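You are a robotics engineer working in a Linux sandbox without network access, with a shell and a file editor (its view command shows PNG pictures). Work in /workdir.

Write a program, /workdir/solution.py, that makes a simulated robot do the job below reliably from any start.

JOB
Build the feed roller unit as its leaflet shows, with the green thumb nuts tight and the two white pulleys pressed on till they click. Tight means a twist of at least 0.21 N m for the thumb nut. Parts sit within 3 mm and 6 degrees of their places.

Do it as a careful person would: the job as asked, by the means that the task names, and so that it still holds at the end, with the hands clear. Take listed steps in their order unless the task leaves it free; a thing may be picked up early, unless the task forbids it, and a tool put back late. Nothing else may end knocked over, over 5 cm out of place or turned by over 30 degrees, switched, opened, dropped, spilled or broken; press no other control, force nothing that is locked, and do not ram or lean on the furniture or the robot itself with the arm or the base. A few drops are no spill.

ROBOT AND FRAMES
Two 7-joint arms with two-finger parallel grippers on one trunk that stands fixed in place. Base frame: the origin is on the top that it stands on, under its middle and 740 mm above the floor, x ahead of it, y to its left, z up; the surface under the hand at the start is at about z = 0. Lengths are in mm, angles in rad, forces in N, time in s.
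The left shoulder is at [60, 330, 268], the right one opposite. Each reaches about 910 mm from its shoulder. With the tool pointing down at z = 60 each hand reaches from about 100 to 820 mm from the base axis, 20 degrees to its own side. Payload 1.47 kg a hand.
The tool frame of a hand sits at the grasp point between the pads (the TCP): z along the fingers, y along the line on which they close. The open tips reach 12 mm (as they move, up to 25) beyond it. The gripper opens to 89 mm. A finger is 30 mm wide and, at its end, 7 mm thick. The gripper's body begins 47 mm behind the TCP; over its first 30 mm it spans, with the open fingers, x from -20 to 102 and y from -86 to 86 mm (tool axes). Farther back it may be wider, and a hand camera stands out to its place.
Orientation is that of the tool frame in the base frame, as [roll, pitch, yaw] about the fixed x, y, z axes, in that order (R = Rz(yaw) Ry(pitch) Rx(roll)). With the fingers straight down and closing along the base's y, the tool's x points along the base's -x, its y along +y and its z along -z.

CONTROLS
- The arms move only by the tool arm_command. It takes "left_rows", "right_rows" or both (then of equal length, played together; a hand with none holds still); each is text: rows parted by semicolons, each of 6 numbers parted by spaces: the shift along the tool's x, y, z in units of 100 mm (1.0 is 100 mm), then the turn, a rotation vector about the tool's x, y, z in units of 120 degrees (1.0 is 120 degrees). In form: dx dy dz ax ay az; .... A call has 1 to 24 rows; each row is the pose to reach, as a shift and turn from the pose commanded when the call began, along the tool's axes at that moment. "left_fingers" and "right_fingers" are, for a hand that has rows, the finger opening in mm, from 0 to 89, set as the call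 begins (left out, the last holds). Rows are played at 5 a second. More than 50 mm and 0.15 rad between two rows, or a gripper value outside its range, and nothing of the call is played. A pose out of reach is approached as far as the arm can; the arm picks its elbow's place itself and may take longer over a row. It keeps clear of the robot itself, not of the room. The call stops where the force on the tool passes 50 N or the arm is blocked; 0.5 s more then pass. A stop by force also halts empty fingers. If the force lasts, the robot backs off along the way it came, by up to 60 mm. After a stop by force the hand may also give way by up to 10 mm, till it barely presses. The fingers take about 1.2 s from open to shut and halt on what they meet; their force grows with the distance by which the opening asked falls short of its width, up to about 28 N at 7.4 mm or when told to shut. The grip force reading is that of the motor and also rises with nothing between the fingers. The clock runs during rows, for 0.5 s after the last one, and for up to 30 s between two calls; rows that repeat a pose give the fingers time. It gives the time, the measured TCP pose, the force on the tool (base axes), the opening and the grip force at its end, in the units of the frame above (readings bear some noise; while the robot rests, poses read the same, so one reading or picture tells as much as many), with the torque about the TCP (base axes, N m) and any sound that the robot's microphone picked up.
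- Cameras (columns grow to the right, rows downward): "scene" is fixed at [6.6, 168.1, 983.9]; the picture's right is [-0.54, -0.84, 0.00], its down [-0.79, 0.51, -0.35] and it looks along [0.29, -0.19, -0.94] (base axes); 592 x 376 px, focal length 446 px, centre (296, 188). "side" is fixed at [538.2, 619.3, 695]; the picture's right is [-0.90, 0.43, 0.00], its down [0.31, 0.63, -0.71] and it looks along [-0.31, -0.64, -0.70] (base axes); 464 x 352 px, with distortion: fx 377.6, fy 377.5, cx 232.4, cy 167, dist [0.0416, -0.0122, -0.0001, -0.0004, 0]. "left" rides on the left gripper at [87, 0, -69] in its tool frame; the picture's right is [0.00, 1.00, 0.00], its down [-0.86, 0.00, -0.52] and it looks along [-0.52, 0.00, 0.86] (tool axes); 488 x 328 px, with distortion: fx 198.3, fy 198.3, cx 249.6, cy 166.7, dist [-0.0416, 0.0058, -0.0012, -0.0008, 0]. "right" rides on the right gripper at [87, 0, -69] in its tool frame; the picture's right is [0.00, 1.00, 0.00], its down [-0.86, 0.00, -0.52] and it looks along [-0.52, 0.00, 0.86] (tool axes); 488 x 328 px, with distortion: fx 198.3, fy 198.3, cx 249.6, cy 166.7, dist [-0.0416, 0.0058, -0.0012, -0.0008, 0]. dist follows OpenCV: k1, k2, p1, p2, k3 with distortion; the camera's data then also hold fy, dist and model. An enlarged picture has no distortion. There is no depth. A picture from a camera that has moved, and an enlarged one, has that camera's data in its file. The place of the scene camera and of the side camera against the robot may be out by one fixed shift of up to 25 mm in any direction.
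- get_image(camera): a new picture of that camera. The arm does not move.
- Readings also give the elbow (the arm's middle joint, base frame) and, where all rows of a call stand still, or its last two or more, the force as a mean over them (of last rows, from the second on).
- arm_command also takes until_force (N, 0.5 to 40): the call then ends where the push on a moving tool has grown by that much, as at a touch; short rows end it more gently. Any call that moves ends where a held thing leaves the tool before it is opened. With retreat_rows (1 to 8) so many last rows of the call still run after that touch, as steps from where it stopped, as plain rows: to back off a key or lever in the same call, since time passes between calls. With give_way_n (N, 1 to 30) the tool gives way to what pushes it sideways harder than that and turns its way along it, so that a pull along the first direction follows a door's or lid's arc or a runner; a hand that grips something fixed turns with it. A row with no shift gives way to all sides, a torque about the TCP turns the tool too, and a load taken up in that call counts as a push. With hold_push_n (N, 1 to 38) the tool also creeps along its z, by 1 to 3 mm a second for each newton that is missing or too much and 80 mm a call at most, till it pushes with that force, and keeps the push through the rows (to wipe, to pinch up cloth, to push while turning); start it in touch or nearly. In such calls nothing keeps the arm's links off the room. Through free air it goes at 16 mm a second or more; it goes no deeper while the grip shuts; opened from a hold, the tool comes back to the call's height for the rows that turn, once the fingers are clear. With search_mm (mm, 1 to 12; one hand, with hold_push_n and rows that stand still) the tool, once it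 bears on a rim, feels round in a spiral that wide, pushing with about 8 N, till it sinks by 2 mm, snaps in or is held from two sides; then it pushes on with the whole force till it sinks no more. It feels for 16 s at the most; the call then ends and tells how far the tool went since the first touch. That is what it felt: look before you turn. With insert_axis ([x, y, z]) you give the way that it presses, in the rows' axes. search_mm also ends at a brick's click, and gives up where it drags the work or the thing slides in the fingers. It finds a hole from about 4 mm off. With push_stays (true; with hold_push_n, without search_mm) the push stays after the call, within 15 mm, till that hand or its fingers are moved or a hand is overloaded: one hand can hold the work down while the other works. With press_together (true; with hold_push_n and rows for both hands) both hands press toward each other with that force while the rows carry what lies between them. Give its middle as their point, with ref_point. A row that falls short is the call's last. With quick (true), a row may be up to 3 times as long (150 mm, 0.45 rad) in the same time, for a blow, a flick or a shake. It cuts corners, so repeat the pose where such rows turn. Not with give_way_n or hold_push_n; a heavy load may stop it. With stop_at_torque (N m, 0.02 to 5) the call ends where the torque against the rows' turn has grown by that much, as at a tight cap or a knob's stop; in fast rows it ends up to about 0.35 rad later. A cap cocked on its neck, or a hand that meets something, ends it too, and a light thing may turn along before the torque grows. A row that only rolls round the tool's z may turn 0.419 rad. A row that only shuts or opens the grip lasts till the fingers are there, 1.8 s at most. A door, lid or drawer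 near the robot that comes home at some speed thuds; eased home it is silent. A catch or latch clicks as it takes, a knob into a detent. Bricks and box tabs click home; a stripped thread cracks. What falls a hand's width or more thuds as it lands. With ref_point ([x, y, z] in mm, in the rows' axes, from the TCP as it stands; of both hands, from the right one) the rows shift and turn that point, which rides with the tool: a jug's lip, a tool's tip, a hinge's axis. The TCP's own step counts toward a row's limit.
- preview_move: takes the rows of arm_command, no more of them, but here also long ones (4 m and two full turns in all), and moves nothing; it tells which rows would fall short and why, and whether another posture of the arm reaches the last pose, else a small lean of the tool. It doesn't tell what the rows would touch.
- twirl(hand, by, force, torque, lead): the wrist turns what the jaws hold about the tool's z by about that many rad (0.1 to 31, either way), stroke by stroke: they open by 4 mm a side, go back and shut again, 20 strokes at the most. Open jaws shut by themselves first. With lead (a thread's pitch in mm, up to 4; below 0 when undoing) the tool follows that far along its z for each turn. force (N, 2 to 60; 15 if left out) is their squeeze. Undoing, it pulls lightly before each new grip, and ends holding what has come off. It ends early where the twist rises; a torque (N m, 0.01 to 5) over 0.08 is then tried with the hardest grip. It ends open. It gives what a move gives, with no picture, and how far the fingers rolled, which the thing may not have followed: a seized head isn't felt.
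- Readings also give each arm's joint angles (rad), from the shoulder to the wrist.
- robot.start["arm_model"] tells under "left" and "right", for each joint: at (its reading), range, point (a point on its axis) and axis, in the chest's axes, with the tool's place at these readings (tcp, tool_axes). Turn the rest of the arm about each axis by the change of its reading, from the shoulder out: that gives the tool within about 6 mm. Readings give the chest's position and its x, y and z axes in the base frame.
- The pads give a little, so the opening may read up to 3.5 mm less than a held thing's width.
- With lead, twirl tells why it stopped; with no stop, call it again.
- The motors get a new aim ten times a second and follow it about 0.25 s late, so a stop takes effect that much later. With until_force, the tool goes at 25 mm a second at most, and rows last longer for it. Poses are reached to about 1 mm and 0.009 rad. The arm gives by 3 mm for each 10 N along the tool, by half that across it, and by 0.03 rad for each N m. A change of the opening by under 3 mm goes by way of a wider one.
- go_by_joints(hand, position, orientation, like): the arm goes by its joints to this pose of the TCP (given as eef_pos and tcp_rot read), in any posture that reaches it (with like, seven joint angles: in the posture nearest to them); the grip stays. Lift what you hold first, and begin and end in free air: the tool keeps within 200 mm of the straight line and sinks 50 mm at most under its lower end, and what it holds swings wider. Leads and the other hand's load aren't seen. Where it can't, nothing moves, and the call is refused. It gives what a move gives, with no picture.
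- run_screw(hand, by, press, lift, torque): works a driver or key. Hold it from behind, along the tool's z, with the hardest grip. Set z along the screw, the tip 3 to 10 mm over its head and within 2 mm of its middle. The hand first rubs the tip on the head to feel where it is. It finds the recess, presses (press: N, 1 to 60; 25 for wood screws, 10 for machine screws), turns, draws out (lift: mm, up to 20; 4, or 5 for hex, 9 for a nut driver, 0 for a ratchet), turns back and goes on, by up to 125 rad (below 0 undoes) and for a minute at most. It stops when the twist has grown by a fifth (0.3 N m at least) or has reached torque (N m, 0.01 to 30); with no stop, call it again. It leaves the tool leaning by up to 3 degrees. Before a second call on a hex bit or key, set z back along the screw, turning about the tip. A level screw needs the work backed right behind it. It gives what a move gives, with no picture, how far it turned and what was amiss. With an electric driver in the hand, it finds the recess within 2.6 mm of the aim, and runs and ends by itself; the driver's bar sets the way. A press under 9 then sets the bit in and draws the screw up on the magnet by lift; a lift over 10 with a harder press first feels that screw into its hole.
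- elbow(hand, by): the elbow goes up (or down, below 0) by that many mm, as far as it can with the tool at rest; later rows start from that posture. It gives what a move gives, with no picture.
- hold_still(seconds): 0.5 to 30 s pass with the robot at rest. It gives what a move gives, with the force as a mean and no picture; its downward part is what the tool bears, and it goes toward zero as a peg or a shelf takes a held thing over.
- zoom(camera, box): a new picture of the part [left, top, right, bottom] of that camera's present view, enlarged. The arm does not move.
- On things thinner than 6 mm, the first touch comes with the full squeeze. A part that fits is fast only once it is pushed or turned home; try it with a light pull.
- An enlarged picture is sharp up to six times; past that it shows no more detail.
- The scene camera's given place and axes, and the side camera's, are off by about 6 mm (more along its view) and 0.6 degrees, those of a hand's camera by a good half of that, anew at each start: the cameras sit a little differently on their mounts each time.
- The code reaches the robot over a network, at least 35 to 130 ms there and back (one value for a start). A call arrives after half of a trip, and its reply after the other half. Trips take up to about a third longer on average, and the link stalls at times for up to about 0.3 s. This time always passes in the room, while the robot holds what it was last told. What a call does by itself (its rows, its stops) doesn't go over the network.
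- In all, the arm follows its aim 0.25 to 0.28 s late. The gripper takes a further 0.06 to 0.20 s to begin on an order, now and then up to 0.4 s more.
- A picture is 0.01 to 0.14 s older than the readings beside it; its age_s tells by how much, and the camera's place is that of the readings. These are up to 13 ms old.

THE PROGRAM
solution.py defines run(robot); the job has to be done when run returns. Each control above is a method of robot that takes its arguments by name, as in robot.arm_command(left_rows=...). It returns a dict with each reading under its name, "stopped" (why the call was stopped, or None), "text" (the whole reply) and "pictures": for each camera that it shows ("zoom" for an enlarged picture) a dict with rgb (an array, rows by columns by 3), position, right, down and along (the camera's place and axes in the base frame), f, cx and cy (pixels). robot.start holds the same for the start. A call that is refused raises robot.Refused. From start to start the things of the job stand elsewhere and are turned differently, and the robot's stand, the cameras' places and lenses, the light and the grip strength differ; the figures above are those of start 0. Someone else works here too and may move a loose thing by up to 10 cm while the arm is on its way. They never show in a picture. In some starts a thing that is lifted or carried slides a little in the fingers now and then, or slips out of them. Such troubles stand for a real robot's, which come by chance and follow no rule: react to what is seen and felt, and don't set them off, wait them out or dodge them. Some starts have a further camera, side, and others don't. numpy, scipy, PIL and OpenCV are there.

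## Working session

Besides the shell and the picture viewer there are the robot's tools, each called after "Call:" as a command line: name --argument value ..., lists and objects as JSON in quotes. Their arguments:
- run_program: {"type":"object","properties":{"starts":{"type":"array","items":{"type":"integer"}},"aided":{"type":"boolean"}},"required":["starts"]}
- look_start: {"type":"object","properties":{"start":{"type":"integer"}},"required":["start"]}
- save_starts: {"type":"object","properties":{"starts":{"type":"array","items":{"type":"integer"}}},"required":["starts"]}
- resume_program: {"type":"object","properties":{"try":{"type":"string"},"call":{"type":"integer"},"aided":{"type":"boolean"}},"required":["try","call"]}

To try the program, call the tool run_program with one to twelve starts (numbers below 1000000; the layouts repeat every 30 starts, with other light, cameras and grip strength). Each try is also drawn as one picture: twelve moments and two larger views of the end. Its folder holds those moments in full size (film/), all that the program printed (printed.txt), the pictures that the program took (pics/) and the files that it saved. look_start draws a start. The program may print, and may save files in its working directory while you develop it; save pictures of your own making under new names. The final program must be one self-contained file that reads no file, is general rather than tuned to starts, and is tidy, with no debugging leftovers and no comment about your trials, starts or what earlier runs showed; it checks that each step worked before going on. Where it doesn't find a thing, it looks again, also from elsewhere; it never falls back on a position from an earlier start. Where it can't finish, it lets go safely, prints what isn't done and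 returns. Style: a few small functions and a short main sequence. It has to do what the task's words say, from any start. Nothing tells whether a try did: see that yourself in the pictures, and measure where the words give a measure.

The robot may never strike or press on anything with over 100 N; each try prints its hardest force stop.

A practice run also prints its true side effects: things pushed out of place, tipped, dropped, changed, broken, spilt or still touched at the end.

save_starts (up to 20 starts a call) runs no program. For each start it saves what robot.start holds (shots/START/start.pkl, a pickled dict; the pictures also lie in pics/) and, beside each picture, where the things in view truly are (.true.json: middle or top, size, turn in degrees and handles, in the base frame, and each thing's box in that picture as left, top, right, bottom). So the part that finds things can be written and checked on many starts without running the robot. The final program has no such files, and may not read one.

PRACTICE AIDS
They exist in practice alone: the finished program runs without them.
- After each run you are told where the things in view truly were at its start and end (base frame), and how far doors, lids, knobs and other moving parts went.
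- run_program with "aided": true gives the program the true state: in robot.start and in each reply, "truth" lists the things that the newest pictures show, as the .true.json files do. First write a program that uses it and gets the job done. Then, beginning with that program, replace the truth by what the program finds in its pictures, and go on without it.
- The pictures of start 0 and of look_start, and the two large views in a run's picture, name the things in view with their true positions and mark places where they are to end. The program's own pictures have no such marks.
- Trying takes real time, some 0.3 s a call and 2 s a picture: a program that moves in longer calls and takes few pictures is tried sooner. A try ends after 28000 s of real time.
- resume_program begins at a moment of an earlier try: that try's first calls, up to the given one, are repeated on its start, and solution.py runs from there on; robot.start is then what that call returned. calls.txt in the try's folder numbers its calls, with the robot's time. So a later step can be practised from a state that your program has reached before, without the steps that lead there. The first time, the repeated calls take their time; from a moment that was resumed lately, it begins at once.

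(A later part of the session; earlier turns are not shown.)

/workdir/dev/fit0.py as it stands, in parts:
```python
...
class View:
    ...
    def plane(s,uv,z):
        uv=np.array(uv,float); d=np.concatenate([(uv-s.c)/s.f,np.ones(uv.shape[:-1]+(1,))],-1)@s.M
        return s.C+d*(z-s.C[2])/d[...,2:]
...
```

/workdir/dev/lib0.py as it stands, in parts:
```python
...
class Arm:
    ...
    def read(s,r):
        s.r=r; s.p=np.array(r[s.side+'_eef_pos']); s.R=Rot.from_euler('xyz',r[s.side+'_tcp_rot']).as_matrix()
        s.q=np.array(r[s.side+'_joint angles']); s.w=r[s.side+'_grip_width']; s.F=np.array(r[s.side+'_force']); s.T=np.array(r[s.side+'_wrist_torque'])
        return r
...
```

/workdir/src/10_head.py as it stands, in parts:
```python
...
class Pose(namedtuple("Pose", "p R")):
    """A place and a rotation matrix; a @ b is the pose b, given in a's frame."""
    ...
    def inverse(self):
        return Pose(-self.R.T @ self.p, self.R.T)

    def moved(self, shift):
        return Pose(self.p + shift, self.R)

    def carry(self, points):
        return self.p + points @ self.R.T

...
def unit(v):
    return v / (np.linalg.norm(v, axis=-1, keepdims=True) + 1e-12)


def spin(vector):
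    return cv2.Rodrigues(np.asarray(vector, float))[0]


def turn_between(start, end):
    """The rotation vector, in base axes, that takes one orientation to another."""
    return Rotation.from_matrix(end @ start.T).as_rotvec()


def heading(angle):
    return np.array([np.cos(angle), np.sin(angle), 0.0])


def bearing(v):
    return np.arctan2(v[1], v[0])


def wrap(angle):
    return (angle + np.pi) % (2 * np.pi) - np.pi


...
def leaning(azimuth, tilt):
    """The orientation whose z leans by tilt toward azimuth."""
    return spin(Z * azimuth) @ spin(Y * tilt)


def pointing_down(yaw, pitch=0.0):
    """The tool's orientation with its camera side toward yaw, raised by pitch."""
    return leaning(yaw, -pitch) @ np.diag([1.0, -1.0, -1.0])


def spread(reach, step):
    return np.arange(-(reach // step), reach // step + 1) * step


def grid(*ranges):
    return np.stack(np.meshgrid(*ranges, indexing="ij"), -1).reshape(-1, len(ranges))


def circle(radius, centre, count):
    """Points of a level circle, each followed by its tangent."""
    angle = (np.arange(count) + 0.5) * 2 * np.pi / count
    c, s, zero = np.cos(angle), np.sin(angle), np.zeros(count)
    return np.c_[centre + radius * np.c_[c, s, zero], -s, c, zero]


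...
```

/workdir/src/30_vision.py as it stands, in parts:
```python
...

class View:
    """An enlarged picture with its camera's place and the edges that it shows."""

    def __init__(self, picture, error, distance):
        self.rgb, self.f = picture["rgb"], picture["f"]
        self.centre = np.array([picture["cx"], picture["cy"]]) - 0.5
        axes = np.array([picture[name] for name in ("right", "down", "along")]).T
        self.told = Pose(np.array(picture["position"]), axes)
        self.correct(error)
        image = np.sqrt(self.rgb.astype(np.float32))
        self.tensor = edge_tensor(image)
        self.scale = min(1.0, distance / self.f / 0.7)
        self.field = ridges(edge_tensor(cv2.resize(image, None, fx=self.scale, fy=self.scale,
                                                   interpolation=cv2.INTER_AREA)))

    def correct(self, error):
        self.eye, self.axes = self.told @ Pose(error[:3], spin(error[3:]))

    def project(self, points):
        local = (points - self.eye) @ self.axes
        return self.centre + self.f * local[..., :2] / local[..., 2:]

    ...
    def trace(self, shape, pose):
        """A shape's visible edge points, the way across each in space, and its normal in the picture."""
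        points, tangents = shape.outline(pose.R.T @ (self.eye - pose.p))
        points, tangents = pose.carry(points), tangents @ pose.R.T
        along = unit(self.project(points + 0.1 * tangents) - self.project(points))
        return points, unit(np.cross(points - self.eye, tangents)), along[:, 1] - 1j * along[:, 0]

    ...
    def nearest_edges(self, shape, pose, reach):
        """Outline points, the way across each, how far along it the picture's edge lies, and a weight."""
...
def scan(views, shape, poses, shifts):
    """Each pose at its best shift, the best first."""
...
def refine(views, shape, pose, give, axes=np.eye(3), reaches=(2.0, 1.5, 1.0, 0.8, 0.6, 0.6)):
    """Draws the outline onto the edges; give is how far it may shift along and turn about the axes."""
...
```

```bash
cd /workdir && cat > src/40_arm.py <<'EOF'
# --------------------------------------------------------------------- arm

def tip_reach(width):
    """How far the finger tips stand beyond the TCP at that opening."""
    return np.sqrt(56.3 ** 2 - ((width - 17) / 2) ** 2) - 31.0


class Arm:
    """One arm with its gripper and camera."""

    def __init__(self, robot, side):
        self.robot, self.side = robot, side
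        self.sign = 1 if side == "left" else -1
        self.shoulder = np.array([60.0, 330.0 * self.sign, 268.0])
        self.note(robot.start)
        self.lens = robot.start["pictures"][side]
        self.mount = self.pose.inverse() @ camera_pose(self.lens)
        self.error = np.zeros(6)

    def note(self, reply):
        names = ("eef_pos", "tcp_rot", "force", "wrist_torque", "grip_width")
        place, angles, self.force, self.torque, self.width = (np.array(reply[f"{self.side}_{n}"]) for n in names)
        self.pose = Pose(place, Rotation.from_euler("xyz", angles).as_matrix())
        return reply

    def command(self, poses, fingers=None, **options):
        rows = [np.r_[step.p / 100, turn_between(np.eye(3), step.R) / (120 * DEG)]
                for step in (self.pose.inverse() @ pose for pose in poses)]
        options[self.side + "_rows"] = "; ".join(" ".join(f"{value:.5f}" for value in row) for row in rows)
        if fingers is not None:
            options[self.side + "_fingers"] = float(fingers)
        return self.note(self.robot.arm_command(**options))

    def move(self, target, step=30.0, **options):
        """Goes straight to the target; the reply tells whether it was stopped."""
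        while True:
            shift, turn = target.p - self.pose.p, turn_between(self.pose.R, target.R)
            count = int(max(np.linalg.norm(shift) / step, np.linalg.norm(turn) / 0.13)) + 1
            reply = self.command([Pose(self.pose.p + shift * k / count, spin(turn * k / count) @ self.pose.R)
                                  for k in range(1, min(count, 24) + 1)], **options)
            if count <= 24 or reply["stopped"]:
                return reply

    def shift(self, by, step=30.0, **options):
        return self.move(self.pose.moved(by), step, **options)

    def grip(self, width):
        return self.command([self.pose], fingers=width)

    def posture(self, pose):
        """Joint angles for the pose with the elbow up and the arm in one plane."""
        wrist = pose.p - 247 * pose.axis - self.shoulder
        azimuth, out = bearing(wrist), np.hypot(*wrist[:2]) - 76
        bend = np.arccos(np.clip((out ** 2 + wrist[2] ** 2 - 297.7 ** 2 - 351.2 ** 2) / (2 * 297.7 * 351.2), -0.92, 1))
        lift = np.arctan2(out, wrist[2]) - np.arctan2(351.2 * np.sin(bend), 297.7 + 351.2 * np.cos(bend)) - 0.178
        fold = bend + 0.401
        nod = np.pi - lift - fold - np.arcsin(pose.axis @ heading(azimuth))
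        roll = wrap(bearing(pose.R[:, 1]) + np.pi / 2 - azimuth)
        return np.array([-self.sign * azimuth, lift, 0, fold, 0, nod, self.sign * np.clip(roll, -3, 3)])

    def swing(self, target):
        """Goes to the target by the joints; tells whether it could."""
        angles = Rotation.from_matrix(target.R).as_euler("xyz")
        try:
            self.note(self.robot.go_by_joints(hand=self.side, position=target.p.tolist(), orientation=angles.tolist(),
                                              like=self.posture(target).tolist()))
        except self.robot.Refused:
            return False
        return True

    def look(self, point, size):
        """An enlarged picture, about size mm high at the point."""
        x, y, depth = (self.pose @ self.mount).inverse().carry(point)
        half = np.clip(size / depth * self.lens["f"] / 2, 27, 164) * np.array([488 / 328, 1])
        bent = 1 + self.lens["dist"][0] * (x * x + y * y) / depth ** 2
        middle = np.array([self.lens["cx"], self.lens["cy"]]) + self.lens["f"] * bent * np.array([x, y]) / depth
        middle = middle.clip(half, np.array([488, 328]) - half)
        box = np.r_[middle - half, middle + half].round().astype(int).tolist()
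        return View(self.robot.zoom(camera=self.side, box=box)["pictures"]["zoom"], self.error, depth)

    def viewpoint(self, point, distance, yaw, slant=0.0, offside=18 * DEG):
        """The tool pose that puts the camera at that distance from the point, slanting toward yaw."""
        R = pointing_down(yaw, offside - slant)
        return Pose(point + distance * leaning(yaw, slant)[:, 2] - R @ self.mount.p, R)

EOF
python3 - <<'EOF'
import re
p='/workdir/src/30_vision.py'; s=open(p).read()
s=s.replace('''class View:
    """An enlarged''','''def camera_pose(picture):
    return Pose(np.array(picture["position"]), np.array([picture[name] for name in ("right", "down", "along")]).T)


class View:
    """An enlarged''')
s=s.replace('''        axes = np.array([picture[name] for name in ("right", "down", "along")]).T
        self.told = Pose(np.array(picture["position"]), axes)
''','''        self.told = camera_pose(picture)
''')
s+='''
def calibrate(views, base):
    """The camera's error on its mount and the base plate's pose, from several views of the plate."""
    sightings = []
    for view in views:
        rough = scan([view], BASE, [base], grid(spread(14, 1.0), spread(14, 1.0), [0.0]))[0].pose
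        seen = refine([view], BASE, rough, (5, 5, 5, 0.02, 0.02, 0.05), reaches=(3, 3, 2, 1.5, 1, 1)).pose
        points, across, offset, weight = view.nearest_edges(BASE, seen, 0.8)
        pixels = view.project(points + offset[:, None] * across)
        sightings.append((seen.inverse().carry(points), pixels, unit(view.project(points + across) - pixels), weight))

    def placed(x):
        return Pose(base.p + x[6:9], spin(Z * x[9]) @ base.R)

    def misfit(x):
        gaps = [x[:6] / (30, 30, 30, 0.1, 0.1, 0.1)]
        for view, (points, pixels, normal, weight) in zip(views, sightings):
            view.correct(x[:6])
            gaps.append(((view.project(placed(x).carry(points)) - pixels) * normal).sum(1) * weight)
        return np.concatenate(gaps)

    x = np.zeros(10)
    for scale in (3.0, 0.5):
        x = least_squares(misfit, x, loss="cauchy", f_scale=scale, x_scale="jac").x
    return x[:6], placed(x), np.median(np.abs(misfit(x)))

'''
open(p,'w').write(s)
EOF
cat > dev/t_cal2.py <<'EOF'
import glob,pickle,time
exec(''.join(open(f).read() for f in sorted(glob.glob('/workdir/src/[1234]*.py'))))
np.set_printoptions(precision=3,suppress=True,linewidth=200)
pics=pickle.load(open('../runs/005_start0/calib.pkl','rb'))+pickle.load(open('../runs/006_start0/parts.pkl','rb'))['base']
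V=[View(p,np.zeros(6),300) for p in pics]
for v in V: print(v.eye,v.axes[:,2],v.f)
for idx in (range(8),range(len(V)),[0,2,4,6,7]):
    for v in V: v.correct(np.zeros(6))
    t=time.time(); e,b,m=calibrate([V[i] for i in idx],Pose(np.array([262,43,7.5]),spin(Z*np.pi/2))); print(e[:3],e[3:]/DEG,b.p,bearing(b.R[:,0])/DEG,m,time.time()-t)
print(np.load('cal0.npy'))
EOF
cd dev && python3 t_cal2.py
```

```text
[261.1   5.8 314.8] [ 0.258 -0.45  -0.855] 534.9
[285.7  51.1 310. ] [-0.258 -0.445 -0.857] 597.3
[363.1   6.1 296.1] [-0.516  0.002 -0.857] 634.6
[285.9 -38.6 311.1] [-0.257  0.445 -0.858] 597.3
[230.8  56.6 340.9] [-0.096  0.166 -0.981] 659.9
[ 334.7 -125.2  306.9] [-0.366  0.649 -0.667] 653.4
[235.6 -40.2 309.1] [ 0.258  0.453 -0.853] 595.4
[223.8 -57.4 427.4] [ 0.26   0.451 -0.854] 835.5
[260.5   6.7 345. ] [-0.52  -0.001 -0.854] 589.6
[449.8   6.2 283.9] [-0.519 -0.002 -0.855] 710.2
[260.2 195.3 286.4] [-0.003 -0.515 -0.857] 715.4
[ 261.6 -182.3  285.1] [-0.004  0.516 -0.856] 707.8
[259.7 -78.7 331.8] [ 0.002  0.198 -0.98 ] 710.2
[ 260.3 -159.9  300.8] [ 0.     0.779 -0.627] 659.1
[ 1.83   1.323 -0.232] [-0.174  0.396  0.086] [261.78   45.033   7.445] 90.15759291202544 0.06544164115183959 0.3214683532714844
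[ 2.103  1.473 -0.315] [-0.146  0.313  0.149] [261.878  45.011   7.443] 90.0544010173858 0.09263698323360281 0.6132440567016602
[ 1.976  1.438 -0.181] [-0.153  0.357  0.106] [261.834  45.047   7.457] 90.13018417403336 0.05614152736096332 0.19951534271240234
[ 1.925  1.806 -0.437  0.002 -0.006 -0.003]
```

```bash
cd /workdir && cat > dev/harness.py <<'EOF'

# ======================= development harness (not part of the final program)
import pickle as _pk, time as _tm, traceback as _tb
np.set_printoptions(precision=2, suppress=True, linewidth=220)
_log = None
def log(*a):
    print(*a, file=_log, flush=True)
class _Proxy:
    def __init__(s, robot):
        s._r = robot; s.start = robot.start; s.Refused = robot.Refused; s.n = 0; s.clock = robot.start['clock']
    def __getattr__(s, name):
        f = getattr(s._r, name)
        def call(**k):
            s.n += 1
            a = {q: (v if not q.endswith('_rows') else '%d:%s' % (v.count(';') + 1, np.array(v.split(';')[-1].split(), float) * [100, 100, 100, 120, 120, 120])) for q, v in k.items() if q != 'like'}
            a = {q: (np.array(v) if isinstance(v, list) else round(v, 2) if isinstance(v, float) else v) for q, v in a.items()}
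            head = '  #%d %s %s' % (s.n, name, ' '.join('%s=%s' % kv for kv in a.items()))
            try: r = f(**k)
            except s._r.Refused as e:
                log(head, 'REFUSED', str(e)[:200]); raise
            side = k.get('hand') or ('left' if 'left_rows' in k else 'right')
            if side + '_eef_pos' in r and name != 'preview_move':
                s.clock = r.get('clock', s.clock)
                extra = {q: v for q, v in r.items() if q not in s.start and q not in ('truth',)}
                log(head, '->', 't%.0f' % s.clock, 'p', r[side + '_eef_pos'], 'F', r[side + '_force'], 'T', r[side + '_wrist_torque'], 'w', r[side + '_grip_width'], r[side + '_finger_force'], r['stopped'] or '', extra or '')
            elif name == 'preview_move': log(head, '->', r['text'][:200].replace('\n', ' '))
            else: log(head)
            return r
        return call
def draw(view, items, name=None):
    im = np.ascontiguousarray(cv2.resize(view.rgb, None, fx=2, fy=2, interpolation=cv2.INTER_CUBIC))
    for shape, pose in items:
        for u, v in view.project(view.trace(shape, pose)[0]):
            if abs(u) < 1e4 and abs(v) < 1e4: cv2.circle(im, (int(round((2 * u + .5) * 8)), int(round((2 * v + .5) * 8))), 10, (255, 0, 255), -1, cv2.LINE_AA, 3)
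    if name: cv2.imwrite(name + '.jpg', im[..., ::-1])
    return im
_run = run
def run(robot):
    global _log, ROBOT
    _log = open('log.txt', 'w'); ROBOT = _Proxy(robot); t = _tm.time()
    try: _run(ROBOT)
    except Exception:
        log(_tb.format_exc()); print(_tb.format_exc()[-900:])
    print('calls', ROBOT.n, 'clock', ROBOT.clock, 'real %.0f' % (_tm.time() - t))
EOF
cat > dev/x_common.py <<'EOF'

def rise(arm, z=200):
    if arm.pose.p[2] < z: arm.move(Pose(np.r_[arm.pose.p[:2], z], arm.pose.R), 40)
def out_yaw(arm, p): return bearing(p - arm.shoulder)
def go(arm, T):
    if not arm.swing(T): raise RuntimeError('no swing %s' % (T.p,))
def park(arm):
    rise(arm, 350); go(arm, Pose(np.array([130, 680 * arm.sign, 400.]), pointing_down(arm.sign * 1.4)))
def calib(arm, base):
    V = []; y = out_yaw(arm, base.p)
    for dy, sl in ((0, 0), (1.4, 0), (-1.4, 0), (0, 28), (0, -10), (0.7,25)):
        go(arm, arm.viewpoint(base.p, 300, y + dy, sl * DEG)); V.append(arm.look(base.p, 190))
    arm.error, base, m = calibrate(V, base); log('cal', arm.error[:3], arm.error[3:] / DEG, base.p, bearing(base.R[:, 0]) / DEG, m)
    return base
N = [0]
def measure(arm, shape, p, yaw=None):
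    p = np.array(p, float); y = out_yaw(arm, p) if yaw is None else yaw; V = []
    for dy in (0.9, -0.9):
        rise(arm); go(arm, arm.viewpoint(p, 290 - p[2] + (30 if shape.length > 100 else 0), y + dy, 15 * DEG)); V.append(arm.look(p, max(80, shape.length)))
    f = scan(V, shape, [Pose(p, np.eye(3))], grid(spread(6, .7), spread(6, .7), [0.]))[0]
    g = refine(V, shape, f.pose, (3, 3, 1, .01, .01, 0)); N[0] += 1
    log('measure', shape.name, 'hint', p, 'scan', f.pose.p, round(f.score, 2), 'fit', g.pose.p, g.pose.axis / DEG, round(g.score, 2))
    cv2.imwrite('m%02d.jpg' % N[0], np.hstack([draw(v, [(shape, g.pose)]) for v in V])[..., ::-1])
    return g.pose
def settle(arm, T, tol=.35, n=4):
    for k in range(n):
        if k and np.linalg.norm((arm.pose.p - T.p)[:2]) < tol: break
        arm.move(T, 10)
def pick(arm, shape, pose, yaw, depth=9, dia=None, spare=12):
    dia = dia or 2 * shape.steps[-1, 0]
    T = Pose(pose.p + Z * (shape.length / 2 - depth + tip_reach(dia)), pointing_down(yaw))
    rise(arm); go(arm, Pose(np.r_[T.p[:2], max(200, T.p[2] + 50)], T.R)); arm.grip(dia + spare)
    arm.move(T.moved(Z * (depth + 8))); settle(arm, T.moved(Z * (depth + 6)))
    arm.move(T, 6, until_force=6); arm.grip(0)
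    held = arm.pose.inverse() @ pose
    log('picked', shape.name, 'w', arm.width, 'held', held.p)
    arm.shift(Z * 25, 8); rise(arm, 200 + shape.length)
    return held
def inhand(arm, shape, held):
    pose = arm.pose @ held; v = arm.look(pose.p, max(50, shape.length * .9)); N[0] += 1
    f = scan([v], shape, [pose], grid(spread(3, .5), spread(3, .5), [0.]))[0]
    out = []
    for give in ((2, 2, .1, .003, .03, 0), (2, 2, 2, .003, .03, 0)):
        g = refine([v], shape, f.pose, give, arm.pose.R); h = arm.pose.inverse() @ g.pose; out.append(h)
        log('inhand', shape.name, 'prior', held.p, 'fit', h.p, h.axis / DEG, round(g.score, 2))
    draw(v, [(shape, arm.pose @ out[0])], 'm%02d' % N[0])
    return out[0]
def tool_for(held, target, yaw):
    R = pointing_down(yaw); a = R @ held.axis; R = spin(np.cross(a, Z)) @ R
    return Pose(target - R @ held.p, R)
def snap(arm, p, size=120, items=()):
    v = arm.look(np.array(p, float), size); N[0] += 1; draw(v, items, 'm%02d' % N[0]); return v
EOF
cat > dev/x1.py <<'EOF'
def run(robot):
    L, R = Arm(robot, 'left'), Arm(robot, 'right'); park(R); rise(L, 300)
    base = calib(L, Pose(np.array([262, 45, 7.5]), spin(Z * np.pi / 2)))
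    _pk.dump((L.error, base.p, base.R), open('cal.pkl', 'wb'))
    for side, p in ((1, (297, 302, 17.25)), (-1, (499, 297, 9.25))):
        pose = measure(L, BUSH, p); held = pick(L, BUSH, pose, 0.0, depth=7); held = inhand(L, BUSH, held)
        seat = base.carry(np.array([side * 17, 0, 7.5])) + Z * (9.25 - 9.5)
        T = tool_for(held, seat, 0.0)
        go(L, T.moved(Z * 180)); L.move(T.moved(Z * 20)); settle(L, T.moved(Z * 13))
        log('err', L.pose.p - T.p); snap(L, seat, 70, [(BASE, base), (BUSH, L.pose @ held)])
        L.move(T.moved(-Z * 2), 2, until_force=5); log('in', L.pose.p - T.p)
        snap(L, seat, 70, [(BASE, base), (BUSH, L.pose @ held)])
        L.grip(30); L.shift(Z * 30); snap(L, seat, 70, [(BASE, base), (BUSH, Pose(seat, np.eye(3)))]); rise(L)
    for side, p in ((1, (362, 215, 75)), (-1, (382, -132, 75))):
        pose = measure(L, SHAFT, p); held = pick(L, SHAFT, pose, 0.0, depth=34, dia=8); held = inhand(L, SHAFT, held)
        seat = base.carry(np.array([side * 17, 0, 7.5])) + Z * (9 - 18 + 65)
        T = tool_for(held, seat, 0.0)
        go(L, T.moved(Z * 150)); L.move(T.moved(Z * 28)); settle(L, T.moved(Z * 22))
        log('err', L.pose.p - T.p); snap(L, seat - Z * 45, 70, [(BASE, base), (SHAFT, L.pose @ held)])
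        L.move(T.moved(-Z * 6), 2, until_force=5); log('in', L.pose.p - T.p)
        snap(L, seat - Z * 45, 70, [(BASE, base), (SHAFT, L.pose @ held)])
        L.grip(18); L.shift(Z * 50); snap(L, seat, 140, [(BASE, base), (SHAFT, Pose(seat, np.eye(3)))]); rise(L)
EOF
cat > xb.sh <<'EOF'
#!/bin/bash
# experiment build: xb.sh dev/x1.py
cd /workdir; { for f in src/10* src/20* src/30* src/40* dev/x_common.py "$@" dev/harness.py; do cat $f; echo; done; } > solution.py; python3 -m py_compile solution.py
EOF
chmod +x xb.sh; ./xb.sh dev/x1.py
```

```text
(no output)
```

Call:
run_program --starts '[0]'

```text
start 0: the program ran to its end; ended at 163 s after 128 calls; force stops 10, the hardest at 74 N; side effects: none; picture: runs/010_start0/film.png
truly, at the start (base frame, mm): bronze bush middle [297.0, 302.0, 17.0], turned -136.0 degrees; roller shaft middle [362.0, 215.0, 75.0], turned 97.0 degrees; feed roller middle [90.0, -76.0, 11.0], turned 118.0 degrees; feed roller middle [425.0, 296.0, 11.0], turned -56.0 degrees; short sleeve middle [169.0, 11.0, 15.0], turned -66.0 degrees; long pillar middle [349.0, 326.0, 52.0], turned 97.0 degrees; bronze bush middle [499.0, 297.0, 9.0], turned 177.0 degrees; bronze bush middle [446.0, -189.0, 9.0], turned -150.0 degrees; roller shaft middle [382.0, -132.0, 75.0], turned 90.0 degrees; feed roller middle [119.0, -155.0, 11.0], turned 10.0 degrees; feed roller middle [368.0, -182.0, 19.0], turned -15.0 degrees; short sleeve middle [337.0, -1.0, 15.0], turned -16.0 degrees; long pillar middle [382.0, -244.0, 52.0], turned 90.0 degrees; bronze bush middle [61.0, -157.0, 9.0], turned -7.0 degrees; top plate middle [417.0, 1.0, 5.0], turned -75.0 degrees; thumb nut middle [142.0, 60.0, 8.0], turned -105.0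 degrees
truly, at the end (base frame, mm): bronze bush middle [248.0, 36.0, 27.0], turned 156.0 degrees; roller shaft middle [263.0, 61.0, 81.0], turned 102.0 degrees; feed roller middle [90.0, -76.0, 11.0], turned 118.0 degrees; feed roller middle [425.0, 296.0, 11.0], turned -56.0 degrees; short sleeve middle [169.0, 11.0, 15.0], turned -66.0 degrees; long pillar middle [349.0, 326.0, 52.0], turned 97.0 degrees; bronze bush middle [273.0, 42.0, 27.0], turned 164.0 degrees; bronze bush middle [446.0, -189.0, 9.0], turned -150.0 degrees; roller shaft middle [262.0, 28.0, 70.0], turned 90.0 degrees; feed roller middle [119.0, -155.0, 11.0], turned 10.0 degrees; feed roller middle [368.0, -182.0, 19.0], turned -15.0 degrees; short sleeve middle [337.0, -1.0, 15.0], turned -16.0 degrees; long pillar middle [382.0, -244.0, 52.0], turned 90.0 degrees; bronze bush middle [61.0, -157.0, 9.0], turned -7.0 degrees; top plate middle [417.0, 1.0, 5.0], turned -75.0 degrees; thumb nut middle [142.0, 60.0, 8.0], turned -105.0 degrees
calls 128 clock 162.8 real 125
```

```bash
cd /workdir && cat runs/010_start0/log.txt | sed -n '15,110p' | cut -c1-230; ls runs/010_start0
```

```text
cal [ 3.28  0.14 -0.26] [-0.4   0.01  0.53] [261.86  45.13   7.33] 89.59648093608104 0.06921183073120482
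  #15 go_by_joints hand=left position=[287.85 294.18 207.78] orientation=[ 3.14 -0.05  0.78] -> t28 p [287.7, 294.9, 207.8] F [-0.5, -0.2, -0.6] T [0.01, -0.01, -0.02] w 89.0 0.0  
  #16 zoom camera=left box=[205  91 294 151]
  #17 go_by_joints hand=left position=[291.47 312.69 207.78] orientation=[ 3.14 -0.05 -1.02] -> t31 p [291.7, 312.9, 207.6] F [0.2, 0.7, -0.1] T [-0.03, 0.02, 0.01] w 89.0 0.1  
  #18 zoom camera=left box=[205  91 294 151]
measure bronze bush hint [297.   302.    17.25] scan [297.7  302.7   17.25] 0.64 fit [297.72 302.57  16.86] [-0.02 -0.02 57.3 ] 0.71
  #19 go_by_joints hand=left position=[297.72 302.57 200.  ] orientation=[3.14 0.   0.  ] -> t33 p [298.2, 302.5, 200.1] F [-0.1, 0.4, 0.2] T [-0.01, -0.03, 0.01] w 89.0 0.1  
  #20 arm_command left_rows=1:[0. 0. 0. 0. 0. 0.] left_fingers=34.0 -> t35 p [298.1, 302.6, 200.0] F [-0.6, 0.0, -0.5] T [0.04, 0.02, -0.01] w 34.0 0.0  {'left_mean force': [-0.16, -0.18, 0.18], 'right_mean force': [-0.1, 0.11, -0
  #21 arm_command left_rows=5:[ -0.39  -0.47 140.64   0.21   0.     0.  ] -> t37 p [296.8, 304.9, 59.8] F [-0.6, -0.8, -0.6] T [0.0, 0.01, -0.01] w 34.0 0.0  {"left joints allow a turn about the tool's z of": [4.014, -3.316]}
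  #22 arm_command left_rows=1:[ 0.93  2.35  2.43 -0.32  0.29 -0.  ] -> t38 p [298.3, 301.6, 58.3] F [-0.8, -0.8, -0.3] T [0.01, -0.03, -0.01] w 34.0 0.1  {"left joints allow a turn about the tool's z of": [4.014, -3.316]}
  #23 arm_command left_rows=1:[-0.59 -0.97  0.94  0.03 -0.29 -0.  ] -> t38 p [297.6, 302.1, 56.7] F [0.6, -0.2, -1.0] T [0.02, -0.01, 0.05] w 34.0 0.0  {"left joints allow a turn about the tool's z of": [4.014, -3.316]}
  #24 arm_command left_rows=1:[ 0.12 -0.47 -0.66  0.03 -0.34 -0.  ] -> t39 p [298.3, 303.4, 56.9] F [-1.1, -0.4, 0.0] T [0.0, 0.01, -0.01] w 34.0 0.1  {"left joints allow a turn about the tool's z of": [4.014, -3.316]}
  #25 arm_command left_rows=1:[-0.59  0.83 -0.45  0.21  0.4   0.  ] -> t40 p [297.6, 302.0, 56.9] F [-0.8, 0.2, 0.0] T [0.01, 0.0, -0.01] w 34.0 0.1  {"left joints allow a turn about the tool's z of": [4.014, -3.316]}
  #26 arm_command until_force=6 left_rows=3:[ 0.14 -0.5  12.55 -0.32  0.11 -0.  ] -> t41 p [296.8, 301.4, 44.2] F [0.5, -0.8, 0.5] T [-0.01, 0.0, 0.0] w 34.0 0.1  {"left joints allow a turn about the tool's z of": [4.014, -3.316]}
  #27 arm_command left_rows=1:[0. 0. 0. 0. 0. 0.] left_fingers=0.0 -> t43 p [297.6, 301.1, 44.4] F [0.4, 0.0, -0.2] T [0.01, -0.01, -0.02] w 21.4 27.3  {'left_mean force': [0.11, 0.1, 0.19], 'right_mean force': [-0.26, 0.02, 0.05]
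picked bronze bush w 21.4 held [-0.02 -1.45 27.54]
  #28 arm_command left_rows=4:[  0.12  -0.01 -25.     0.     0.     0.  ] -> t44 p [296.6, 301.4, 69.5] F [0.5, -0.1, -1.0] T [-0.01, 0.01, 0.02] w 21.4 27.5  {"left joints allow a turn about the tool's z of": [4.014, -3.316]}
  #29 arm_command left_rows=4:[   0.74   -0.09 -149.      0.      0.      0.  ] -> t46 p [299.3, 305.9, 218.7] F [-0.1, 0.0, -0.7] T [0.03, 0.03, -0.02] w 21.4 28.1  {"left joints allow a turn about the tool's z of": [4.538, -3.66
  #30 zoom camera=left box=[188 165 304 244]
inhand bronze bush prior [-0.02 -1.45 27.54] fit [ 1.31 -0.77 27.54] [  0.53  -0.02 -57.29] 0.81
inhand bronze bush prior [-0.02 -1.45 27.54] fit [ 0.89 -0.79 28.  ] [  0.59  -0.01 -57.29] 0.81
  #31 go_by_joints hand=left position=[260.42  61.35 222.11] orientation=[-3.14 -0.01 -0.  ] -> t48 p [260.4, 61.7, 222.1] F [0.2, 0.0, -0.6] T [0.03, 0.01, 0.03] w 21.4 27.8  
  #32 arm_command left_rows=6:[ -1.74   0.61 159.98  -0.08  -0.1    0.12] -> t50 p [261.8, 59.2, 151.0] F [-0.5, 0.8, 1.8] T [0.06, 0.02, 0.0] w 21.4 27.8 stopped in row 5 (left hand): the force on the tool passed its limit at 50 
  #33 arm_command left_rows=10:[-2.52 -0.28 95.89 -1.11 -0.16  0.35] -> t51 p [261.9, 58.3, 151.0] F [-0.5, 1.1, 2.5] T [0.08, 0.02, 0.01] w 21.4 27.8 stopped in row 4 (left hand): the force on the tool passed its limit at 74 N (t
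  #34 arm_command left_rows=10:[-3.26 -0.04 95.9  -1.8  -0.55  0.7 ] -> t53 p [262.2, 57.7, 150.3] F [1.4, 0.5, 9.3] T [0.22, 0.02, -0.01] w 21.4 27.6 stopped in row 3 (left hand): the force on the tool passed its limit at 71 N (t
  #35 arm_command left_rows=10:[-3.05  0.95 95.23 -2.78 -0.25  1.04] -> t54 p [261.5, 58.3, 150.3] F [-3.2, 1.8, 6.7] T [0.17, 0.07, 0.02] w 21.4 28.1 stopped in row 4 (left hand): the force on the tool passed its limit at 67 N (t
  #36 arm_command left_rows=10:[-1.88  2.23 95.2  -3.18  0.04  0.97] -> t55 p [261.3, 58.2, 150.2] F [-2.2, 2.4, 7.0] T [0.13, 0.09, 0.04] w 21.4 27.7 stopped in row 4 (left hand): the force on the tool passed its limit at 69 N (t
err [  0.88  -3.15 108.09]
  #37 zoom camera=left box=[206 107 300 170]
  #38 arm_command until_force=5 left_rows=24:[-0.86  1.6  47.17 -1.54 -0.03  0.57] -> t56 p [261.5, 58.0, 150.2] F [-2.1, 1.5, 4.8] T [0.13, 0.05, 0.02] w 21.4 28.0 stopped in row 2 (left hand): the force on the tool changed by as
in [  1.08  -3.35 108.09]
  #39 zoom camera=left box=[206 107 300 170]
  #40 arm_command left_rows=1:[0. 0. 0. 0. 0. 0.] left_fingers=30.0 -> t59 p [261.5, 56.9, 150.9] F [0.8, -0.8, 0.0] T [0.01, 0.06, -0.01] w 29.5 0.1  {'left_mean force': [-0.08, -0.48, 1.26], 'right_mean force': [0.14, -0.03, -0.
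  #41 arm_command left_rows=2:[  0.42  -1.79 -29.94   0.     0.     0.  ] -> t60 p [261.3, 55.9, 182.4] F [0.0, -0.6, 0.1] T [-0.01, 0.03, 0.04] w 29.5 0.0  {"left joints allow a turn about the tool's z of": [4.887, -2.793], 'stop
  #42 zoom camera=left box=[210 101 293 157]
  #43 arm_command left_rows=1:[  0.25  -1.05 -17.57   0.     0.     0.  ] -> t61 p [260.9, 56.5, 200.4] F [0.0, -0.3, -0.1] T [-0.03, 0.01, 0.01] w 29.5 0.1  {"left joints allow a turn about the tool's z of": [5.061, -2.793], 'sto
  #44 go_by_joints hand=left position=[491.59 290.32 207.51] orientation=[ 3.14 -0.05  0.82] -> t64 p [491.2, 289.5, 207.8] F [-0.8, 0.8, -0.1] T [-0.02, -0.02, 0.03] w 29.5 0.2  {'stops so far': '5, the hardest at 74 N'}
  #45 zoom camera=left box=[207  91 293 149]
  #46 go_by_joints hand=left position=[494.18 305.73 207.51] orientation=[ 3.14 -0.05 -0.98] -> t68 p [494.5, 305.2, 207.4] F [-0.2, 0.2, -0.5] T [0.0, 0.01, -0.02] w 29.5 0.1  {'stops so far': '5, the hardest at 74 N'}
  #47 zoom camera=left box=[206  92 292 150]
measure bronze bush hint [499.   297.     9.25] scan [499.   298.4    9.25] 0.68 fit [499.01 298.29   8.56] [-0.01  0.   57.3 ] 0.72
  #48 go_by_joints hand=left position=[499.01 298.29 200.  ] orientation=[3.14 0.   0.  ] -> t70 p [498.7, 298.3, 200.2] F [0.2, 0.1, -0.8] T [-0.02, -0.02, -0.03] w 29.5 0.0  {'stops so far': '5, the hardest at 74 N'}
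  #49 arm_command left_rows=1:[0. 0. 0. 0. 0. 0.] left_fingers=34.0 -> t71 p [498.9, 298.4, 199.9] F [0.4, 1.1, -0.1] T [0.02, -0.02, 0.02] w 33.9 0.0  {'left_mean force': [0.1, -0.05, 0.02], 'right_mean force': [0.29, -0.38, 0.06
  #50 arm_command left_rows=5:[  0.56   0.02 148.84   0.03   0.17   0.12] -> t73 p [498.5, 299.8, 52.0] F [-0.2, 0.3, 0.0] T [0.02, 0.01, 0.01] w 33.9 0.0  {"left joints allow a turn about the tool's z of": [3.84, -3.142], 'stops 
  #51 arm_command left_rows=1:[ 0.5   1.52  2.94 -0.21 -0.11  0.12] -> t74 p [499.2, 298.2, 48.4] F [-0.3, 0.5, -0.1] T [0.03, -0.05, -0.03] w 33.9 0.0  {"left joints allow a turn about the tool's z of": [3.84, -3.142], 'stops so 
  #52 arm_command until_force=6 left_rows=3:[-0.17 -0.15 12.35  0.26  0.12 -0.4 ] -> t75 p [499.1, 297.1, 35.5] F [0.5, 0.2, -0.3] T [-0.01, -0.03, -0.02] w 33.9 0.0  {"left joints allow a turn about the tool's z of": [3.84, -3.66
  #53 arm_command left_rows=1:[0. 0. 0. 0. 0. 0.] left_fingers=0.0 -> t76 p [499.0, 297.1, 35.6] F [-0.9, 0.2, 0.8] T [0.0, 0.0, -0.02] w 22.0 27.6  {'left_mean force': [-0.02, -0.03, 0.11], 'right_mean force': [0.0, 0.11, 0.04], 
picked bronze bush w 22.0 held [-0.12 -1.09 27.04]
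  #54 arm_command left_rows=4:[  0.12  -0.09 -25.     0.     0.     0.  ] -> t78 p [499.8, 297.0, 61.4] F [0.2, 0.3, 0.8] T [0.0, 0.01, 0.01] w 22.0 28.1  {"left joints allow a turn about the tool's z of": [3.84, -3.142], 'stops s
  #55 arm_command left_rows=4:[   0.78   -0.56 -157.1     0.      0.      0.  ] -> t79 p [503.4, 295.0, 217.0] F [0.1, 0.1, -0.8] T [0.0, 0.0, -0.01] w 22.0 27.9  {"left joints allow a turn about the tool's z of": [3.142, -2.967],
  #56 zoom camera=left box=[188 166 305 244]
inhand bronze bush prior [-0.12 -1.09 27.04] fit [ 1.15 -0.57 27.05] [  0.51  -0.21 -57.29] 0.84
inhand bronze bush prior [-0.12 -1.09 27.04] fit [ 0.97 -0.58 27.24] [  0.51  -0.21 -57.29] 0.86
  #57 go_by_joints hand=left position=[260.35  27.46 221.61] orientation=[-3.14 -0.01 -0.  ] -> t81 p [259.7, 27.4, 221.5] F [0.6, 0.2, 0.1] T [0.0, 0.02, 0.0] w 22.0 27.8  {'stops so far': '5, the hardest at 74 N'}
  #58 arm_command left_rows=6:[ -0.15   0.51 159.89   0.     0.22   0.  ] -> t83 p [265.1, 20.7, 90.7] F [0.2, -1.0, 2.1] T [0.12, -0.03, 0.02] w 22.0 27.8 stopped in row 6 (left hand): the force on the tool passed its limit at 50
  #59 arm_command left_rows=4:[-5.36 -7.14 35.93  0.82 -0.47 -0.  ] -> t84 p [265.0, 19.4, 89.7] F [-0.8, -0.6, 0.7] T [0.07, -0.02, 0.01] w 22.0 27.8 stopped in row 3 (left hand): the force on the tool passed its limit at 50 N (t
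  #60 arm_command left_rows=4:[-5.24 -8.29 34.95  0.59 -0.47  0.  ] -> t86 p [267.1, 21.0, 86.9] F [0.0, -0.8, -0.6] T [-0.01, 0.0, 0.0] w 22.0 27.7 stopped in row 4 (left hand): the force on the tool passed its limit at 60 N (the
  #61 arm_command left_rows=4:[-8.02 -5.08 32.25 -2.42 -1.88  0.73] -> t87 p [267.2, 16.4, 85.6] F [1.0, -2.1, 0.4] T [0.1, 0.04, 0.02] w 22.0 28.7 stopped in row 4 (left hand): the force on the tool passed its limit at 50 N (the 
  #62 arm_command left_rows=4:[ -8.19 -10.32  30.92  -1.27  -2.12   0.43] -> t89 p [267.2, 17.1, 84.1] F [0.9, -2.8, 0.5] T [0.19, 0.1, 0.01] w 22.0 27.9 stopped in row 4 (left hand): the force on the tool passed its limit at 53 N
err [  6.85 -10.36  42.49]
  #63 zoom camera=left box=[179 136 303 219]
  #64 arm_command until_force=5 left_rows=24:[-8.66 -7.21 44.8  -3.9  -1.89  0.36] -> t90 p [267.2, 16.3, 83.2] F [-0.6, -1.1, 1.2] T [0.08, 0.0, 0.02] w 22.0 27.8 stopped in row 3 (left hand): the force on the tool changed by as 
in [  6.85 -11.16  41.59]
  #65 zoom camera=left box=[177 136 301 220]
  #66 arm_command left_rows=1:[0. 0. 0. 0. 0. 0.] left_fingers=30.0 -> t92 p [266.5, 16.9, 83.2] F [-0.1, -0.7, 0.7] T [0.12, 0.0, 0.05] w 30.2 0.1  {'left_mean force': [-0.43, -0.89, 0.58], 'right_mean force': [0.16, -0.05, -0.06
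  #67 arm_command left_rows=2:[  1.14  -1.88 -29.92   0.     0.     0.  ] -> t92 p [266.8, 16.8, 113.9] F [-0.4, -0.3, -0.3] T [-0.02, 0.0, 0.03] w 30.2 0.1  {"left joints allow a turn about the tool's z of": [4.189, -1.92], 'stop
  #68 zoom camera=left box=[189 125 296 197]
  #69 arm_command left_rows=3:[  3.27  -5.12 -85.89   0.     0.     0.  ] -> t94 p [265.6, 17.9, 198.3] F [-0.8, -0.4, 0.1] T [-0.03, -0.02, 0.0] w 30.2 0.0  {"left joints allow a turn about the tool's z of": [4.189, -2.094], 'sto
  #70 arm_command left_rows=1:[ 0.07 -0.1  -1.7   0.    0.    0.  ] -> t95 p [265.7, 17.5, 199.2] F [-0.4, 0.8, -0.4] T [-0.02, 0.01, -0.01] w 30.2 0.1  {"left joints allow a turn about the tool's z of": [4.189, -2.094], 'stops so
  #71 go_by_joints hand=left position=[345.04 205.98 238.73] orientation=[ 3.14 -0.05  0.54] -> t96 p [344.8, 206.5, 238.6] F [-0.4, -0.3, 0.3] T [0.02, -0.01, -0.01] w 30.2 0.0  {'stops so far': '10, the hardest at 74 N'}
  #72 zoom camera=left box=[169  66 330 174]
  #73 go_by_joints hand=left position=[357.07 233.56 238.73] orientation=[ 3.14 -0.05 -1.26] -> t100 p [357.2, 233.3, 238.4] F [-0.2, -0.5, -0.1] T [0.01, 0.01, -0.01] w 30.2 0.2  {'stops so far': '10, the hardest at 74 N'}
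  #74 zoom camera=left box=[169  66 330 175]
measure roller shaft hint [362. 215.  75.] scan [363.4 215.7  75. ] 0.33 fit [363.01 215.65  74.13] [ 0.33  0.12 57.29] 0.55
  #75 go_by_joints hand=left position=[363.01 215.65 200.  ] orientation=[3.14 0.   0.  ] -> t102 p [362.6, 215.5, 199.7] F [0.3, 0.6, -0.2] T [0.0, 0.01, -0.04] w 30.2 0.1  {'stops so far': '10, the hardest at 74 N'}
  #76 arm_command left_rows=1:[0. 0. 0. 0. 0. 0.] left_fingers=20.0 -> t103 p [362.6, 215.6, 199.8] F [-0.1, 0.4, -1.0] T [-0.01, 0.0, -0.01] w 20.1 0.0  {'left_mean force': [-0.15, -0.06, -0.33], 'right_mean force': [-0.17, 0.13,
  #77 arm_command left_rows=1:[ 0.47 -0.01 27.55 -0.09  0.11 -0.12] -> t104 p [362.6, 215.9, 173.0] F [0.4, 0.0, 0.1] T [-0.01, -0.01, -0.01] w 20.1 0.0  {"left joints allow a turn about the tool's z of": [4.363, -3.491], 'stops s
  #78 arm_command left_rows=1:[ 0.42  0.25  2.75 -0.09  0.17 -0.12] -> t105 p [363.2, 215.3, 170.5] F [0.3, 0.9, -0.8] T [-0.02, 0.03, -0.01] w 20.1 0.0  {"left joints allow a turn about the tool's z of": [4.363, -3.491], 'stops s
  #79 arm_command left_rows=1:[-0.19 -0.35  0.24  0.21 -0.29  0.4 ] -> t106 p [363.3, 215.3, 170.6] F [-0.1, -0.7, -0.9] T [0.0, 0.0, 0.01] w 20.1 0.0  {"left joints allow a turn about the tool's z of": [4.363, -3.491], 'stops so 
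  #80 arm_command left_rows=1:[-0.29 -0.35  0.35 -0.09  0.06 -0.12] -> t107 p [363.2, 215.3, 169.5] F [-0.2, -0.1, -0.2] T [0.01, 0.04, 0.03] w 20.1 0.1  {"left joints allow a turn about the tool's z of": [4.363, -3.491], 'stops s
  #81 arm_command left_rows=1:[-0.19 -0.35 -0.75 -0.09  0.06 -0.12] -> t108 p [362.6, 217.1, 170.4] F [0.2, -0.2, -0.2] T [0.0, 0.0, -0.02] w 20.1 0.1  {"left joints allow a turn about the tool's z of": [4.363, -3.491], 'stops so 
  #82 arm_command until_force=6 left_rows=7:[ 0.21  1.31 40.15  0.21 -0.29 -0.12] -> t110 p [363.2, 215.9, 129.1] F [0.6, -0.2, 0.4] T [-0.05, 0.0, -0.02] w 20.1 0.0  {"left joints allow a turn about the tool's z of": [4.189, -3.4
  #83 arm_command left_rows=1:[0. 0. 0. 0. 0. 0.] left_fingers=0.0 -> t111 p [364.1, 215.4, 129.4] F [0.2, -0.8, 0.2] T [-0.03, -0.04, 0.03] w 8.3 27.7  {'left_mean force': [0.09, -0.19, 0.06], 'right_mean force': [0.04, -0.06, 0.
picked roller shaft w 8.3 held [-1.09 -0.34 55.27]
  #84 arm_command left_rows=4:[  0.     0.04 -25.     0.     0.     0.  ] -> t113 p [362.5, 216.2, 154.9] F [-1.4, 0.3, -1.1] T [-0.01, 0.06, -0.01] w 8.3 28.1  {"left joints allow a turn about the tool's z of": [4.363, -3.491], '
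  #85 arm_command left_rows=5:[  -1.05   -0.28 -175.1     0.      0.      0.  ] -> t114 p [360.8, 215.5, 328.5] F [-0.3, -0.5, -0.6] T [-0.04, -0.01, -0.02] w 8.3 28.2  {"left joints allow a turn about the tool's z of": [4.887, -4
  #86 zoom camera=left box=[134 104 362 258]
inhand roller shaft prior [-1.09 -0.34 55.27] fit [-0.82 -0.38 55.26] [ -0.38  -0.06 -57.29] 0.65
inhand roller shaft prior [-1.09 -0.34 55.27] fit [-0.63 -0.36 55.02] [ -0.29  -0.05 -57.3 ] 0.65
  #87 go_by_joints hand=left position=[263.17  61.68 276.08] orientation=[-3.14  0.01  0.  ] -> t116 p [262.7, 61.5, 275.4] F [-0.2, -0.2, -1.3] T [0.0, 0.02, 0.04] w 8.3 27.8  {'stops so far': '10, the hardest at 74 N'}
  #88 arm_command left_rows=5:[  1.08   0.01 121.32  -0.03  -0.09   0.23] -> t118 p [264.1, 60.5, 155.3] F [0.3, 0.1, 0.2] T [-0.01, 0.02, 0.01] w 8.3 27.5  {"left joints allow a turn about the tool's z of": [4.887, -2.269], 'stop
  #89 arm_command left_rows=1:[-0.87 -1.14  7.23 -0.26  0.13 -0.4 ] -> t119 p [262.5, 61.8, 149.0] F [0.2, -0.3, -0.7] T [-0.02, -0.02, 0.0] w 8.3 28.3  {"left joints allow a turn about the tool's z of": [4.887, -2.269], 'stops so
  #90 arm_command left_rows=1:[ 0.68  0.11  0.92  0.5  -0.1   0.23] -> t120 p [262.5, 61.4, 147.7] F [-0.5, -1.0, -0.1] T [-0.01, 0.02, 0.01] w 8.3 28.3  {"left joints allow a turn about the tool's z of": [4.887, -2.269], 'stops s
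  #91 arm_command left_rows=1:[ 0.67 -0.28 -0.39 -0.26  0.13  0.23] -> t120 p [262.7, 61.6, 147.7] F [-3.1, -3.9, -1.4] T [-0.11, 0.08, 0.04] w 8.3 27.4  {"left joints allow a turn about the tool's z of": [4.712, -2.967], 'stops s
  #92 arm_command left_rows=1:[ 0.47 -0.09 -0.38 -0.03  0.13 -0.4 ] -> t121 p [263.0, 61.8, 147.8] F [-2.0, -4.4, -0.8] T [-0.07, 0.04, 0.0] w 8.3 28.5  {"left joints allow a turn about the tool's z of": [4.887, -2.269], 'stops so
err [-0.17  0.12 21.72]
cal.pkl
calls.txt
film
film.png
log.txt
m01.jpg
m02.jpg
m03.jpg
m04.jpg
m05.jpg
m06.jpg
m07.jpg
m08.jpg
m09.jpg
m10.jpg
m11.jpg
m12.jpg
m13.jpg
m14.jpg
m15.jpg
m16.jpg
m17.jpg
m18.jpg
m19.jpg
m20.jpg
pics
printed.txt
solution.py
```

```bash
cd /workdir && cat > dev/x2.py <<'EOF'
def run(robot):
    L, R = Arm(robot, 'left'), Arm(robot, 'right'); park(R); rise(L, 300)
    rng = np.random.default_rng(1)
    for p, yaw in (((300, 520, 260), 0.), ((450, 480, 260), 1.2), ((262, 60, 400), -1.2)):
        aim = Pose(np.array(p, float), pointing_down(yaw)); go(L, aim)
        def show(tag): log('E', tag.ljust(16), L.pose.p - aim.p, turn_between(aim.R, L.pose.R) * 1000)
        show('swing')
        def mv(d, n, rep=0, **k):
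            nonlocal aim
            d = np.array(d, float); t = aim.R.T @ d / 100
            rows = ['%f %f %f 0 0 0' % tuple(t * min(i, n) / n) for i in range(1, n + 1 + rep)]
            L.note(robot.arm_command(left_rows='; '.join(rows), **k)); aim = aim.moved(d); show('%s n%d+%d%s' % (d.round(1).tolist(), n, rep, 'u' if k else ''))
        for rep in range(3):
            mv((0, 0, -140), 5, 3 * (rep == 1)) if rep < 2 else mv((0, 0, -140), 20)
            mv((0, 0, -2), 1); mv((0, 0, -2), 1); mv((0, 0, -10), 5, until_force=5); mv((0, 0, -10), 5); mv((0, 0, 4), 1); mv((0, 0, -6), 1); mv((0, 0, 0), 1)
            mv((.5, 0, 0), 1); mv((0, .5, 0), 1); mv((-.5, -.5, 0), 1)
            mv((0, 0, 166), 5)
EOF
./xb.sh dev/x2.py
```

```text
(no output)
```

Call:
run_program --starts '[0]'

```text
start 0: the program ran to its end; ended at 145 s after 113 calls; force stops 0; side effects: none; picture: runs/011_start0/film.png
truly, at the start (base frame, mm): bronze bush middle [297.0, 302.0, 17.0], turned -136.0 degrees; roller shaft middle [362.0, 215.0, 75.0], turned 97.0 degrees; feed roller middle [90.0, -76.0, 11.0], turned 118.0 degrees; feed roller middle [425.0, 296.0, 11.0], turned -56.0 degrees; short sleeve middle [169.0, 11.0, 15.0], turned -66.0 degrees; long pillar middle [349.0, 326.0, 52.0], turned 97.0 degrees; bronze bush middle [499.0, 297.0, 9.0], turned 177.0 degrees; bronze bush middle [446.0, -189.0, 9.0], turned -150.0 degrees; roller shaft middle [382.0, -132.0, 75.0], turned 90.0 degrees; feed roller middle [119.0, -155.0, 11.0], turned 10.0 degrees; feed roller middle [368.0, -182.0, 19.0], turned -15.0 degrees; short sleeve middle [337.0, -1.0, 15.0], turned -16.0 degrees; long pillar middle [382.0, -244.0, 52.0], turned 90.0 degrees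; bronze bush middle [61.0, -157.0, 9.0], turned -7.0 degrees; top plate middle [417.0, 1.0, 5.0], turned -75.0 degrees; thumb nut middle [142.0, 60.0, 8.0], turned -105.0 degrees
truly, at the end (base frame, mm): bronze bush middle [297.0, 302.0, 17.0], turned -136.0 degrees; roller shaft middle [362.0, 215.0, 75.0], turned 97.0 degrees; feed roller middle [90.0, -76.0, 11.0], turned 118.0 degrees; feed roller middle [425.0, 296.0, 11.0], turned -56.0 degrees; short sleeve middle [169.0, 11.0, 15.0], turned -66.0 degrees; long pillar middle [349.0, 326.0, 52.0], turned 97.0 degrees; bronze bush middle [499.0, 297.0, 9.0], turned 177.0 degrees; bronze bush middle [446.0, -189.0, 9.0], turned -150.0 degrees; roller shaft middle [382.0, -132.0, 75.0], turned 90.0 degrees; feed roller middle [119.0, -155.0, 11.0], turned 10.0 degrees; feed roller middle [368.0, -182.0, 19.0], turned -15.0 degrees; short sleeve middle [337.0, -1.0, 15.0], turned -16.0 degrees; long pillar middle [382.0, -244.0, 52.0], turned 90.0 degrees; bronze bush middle [61.0, -157.0, 9.0], turned -7.0 degrees; top plate middle [417.0, 1.0, 5.0], turned -75.0 degrees; thumb nut middle [142.0, 60.0, 8.0], turned -105.0 degrees
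calls 113 clock 144.8 real 84
```

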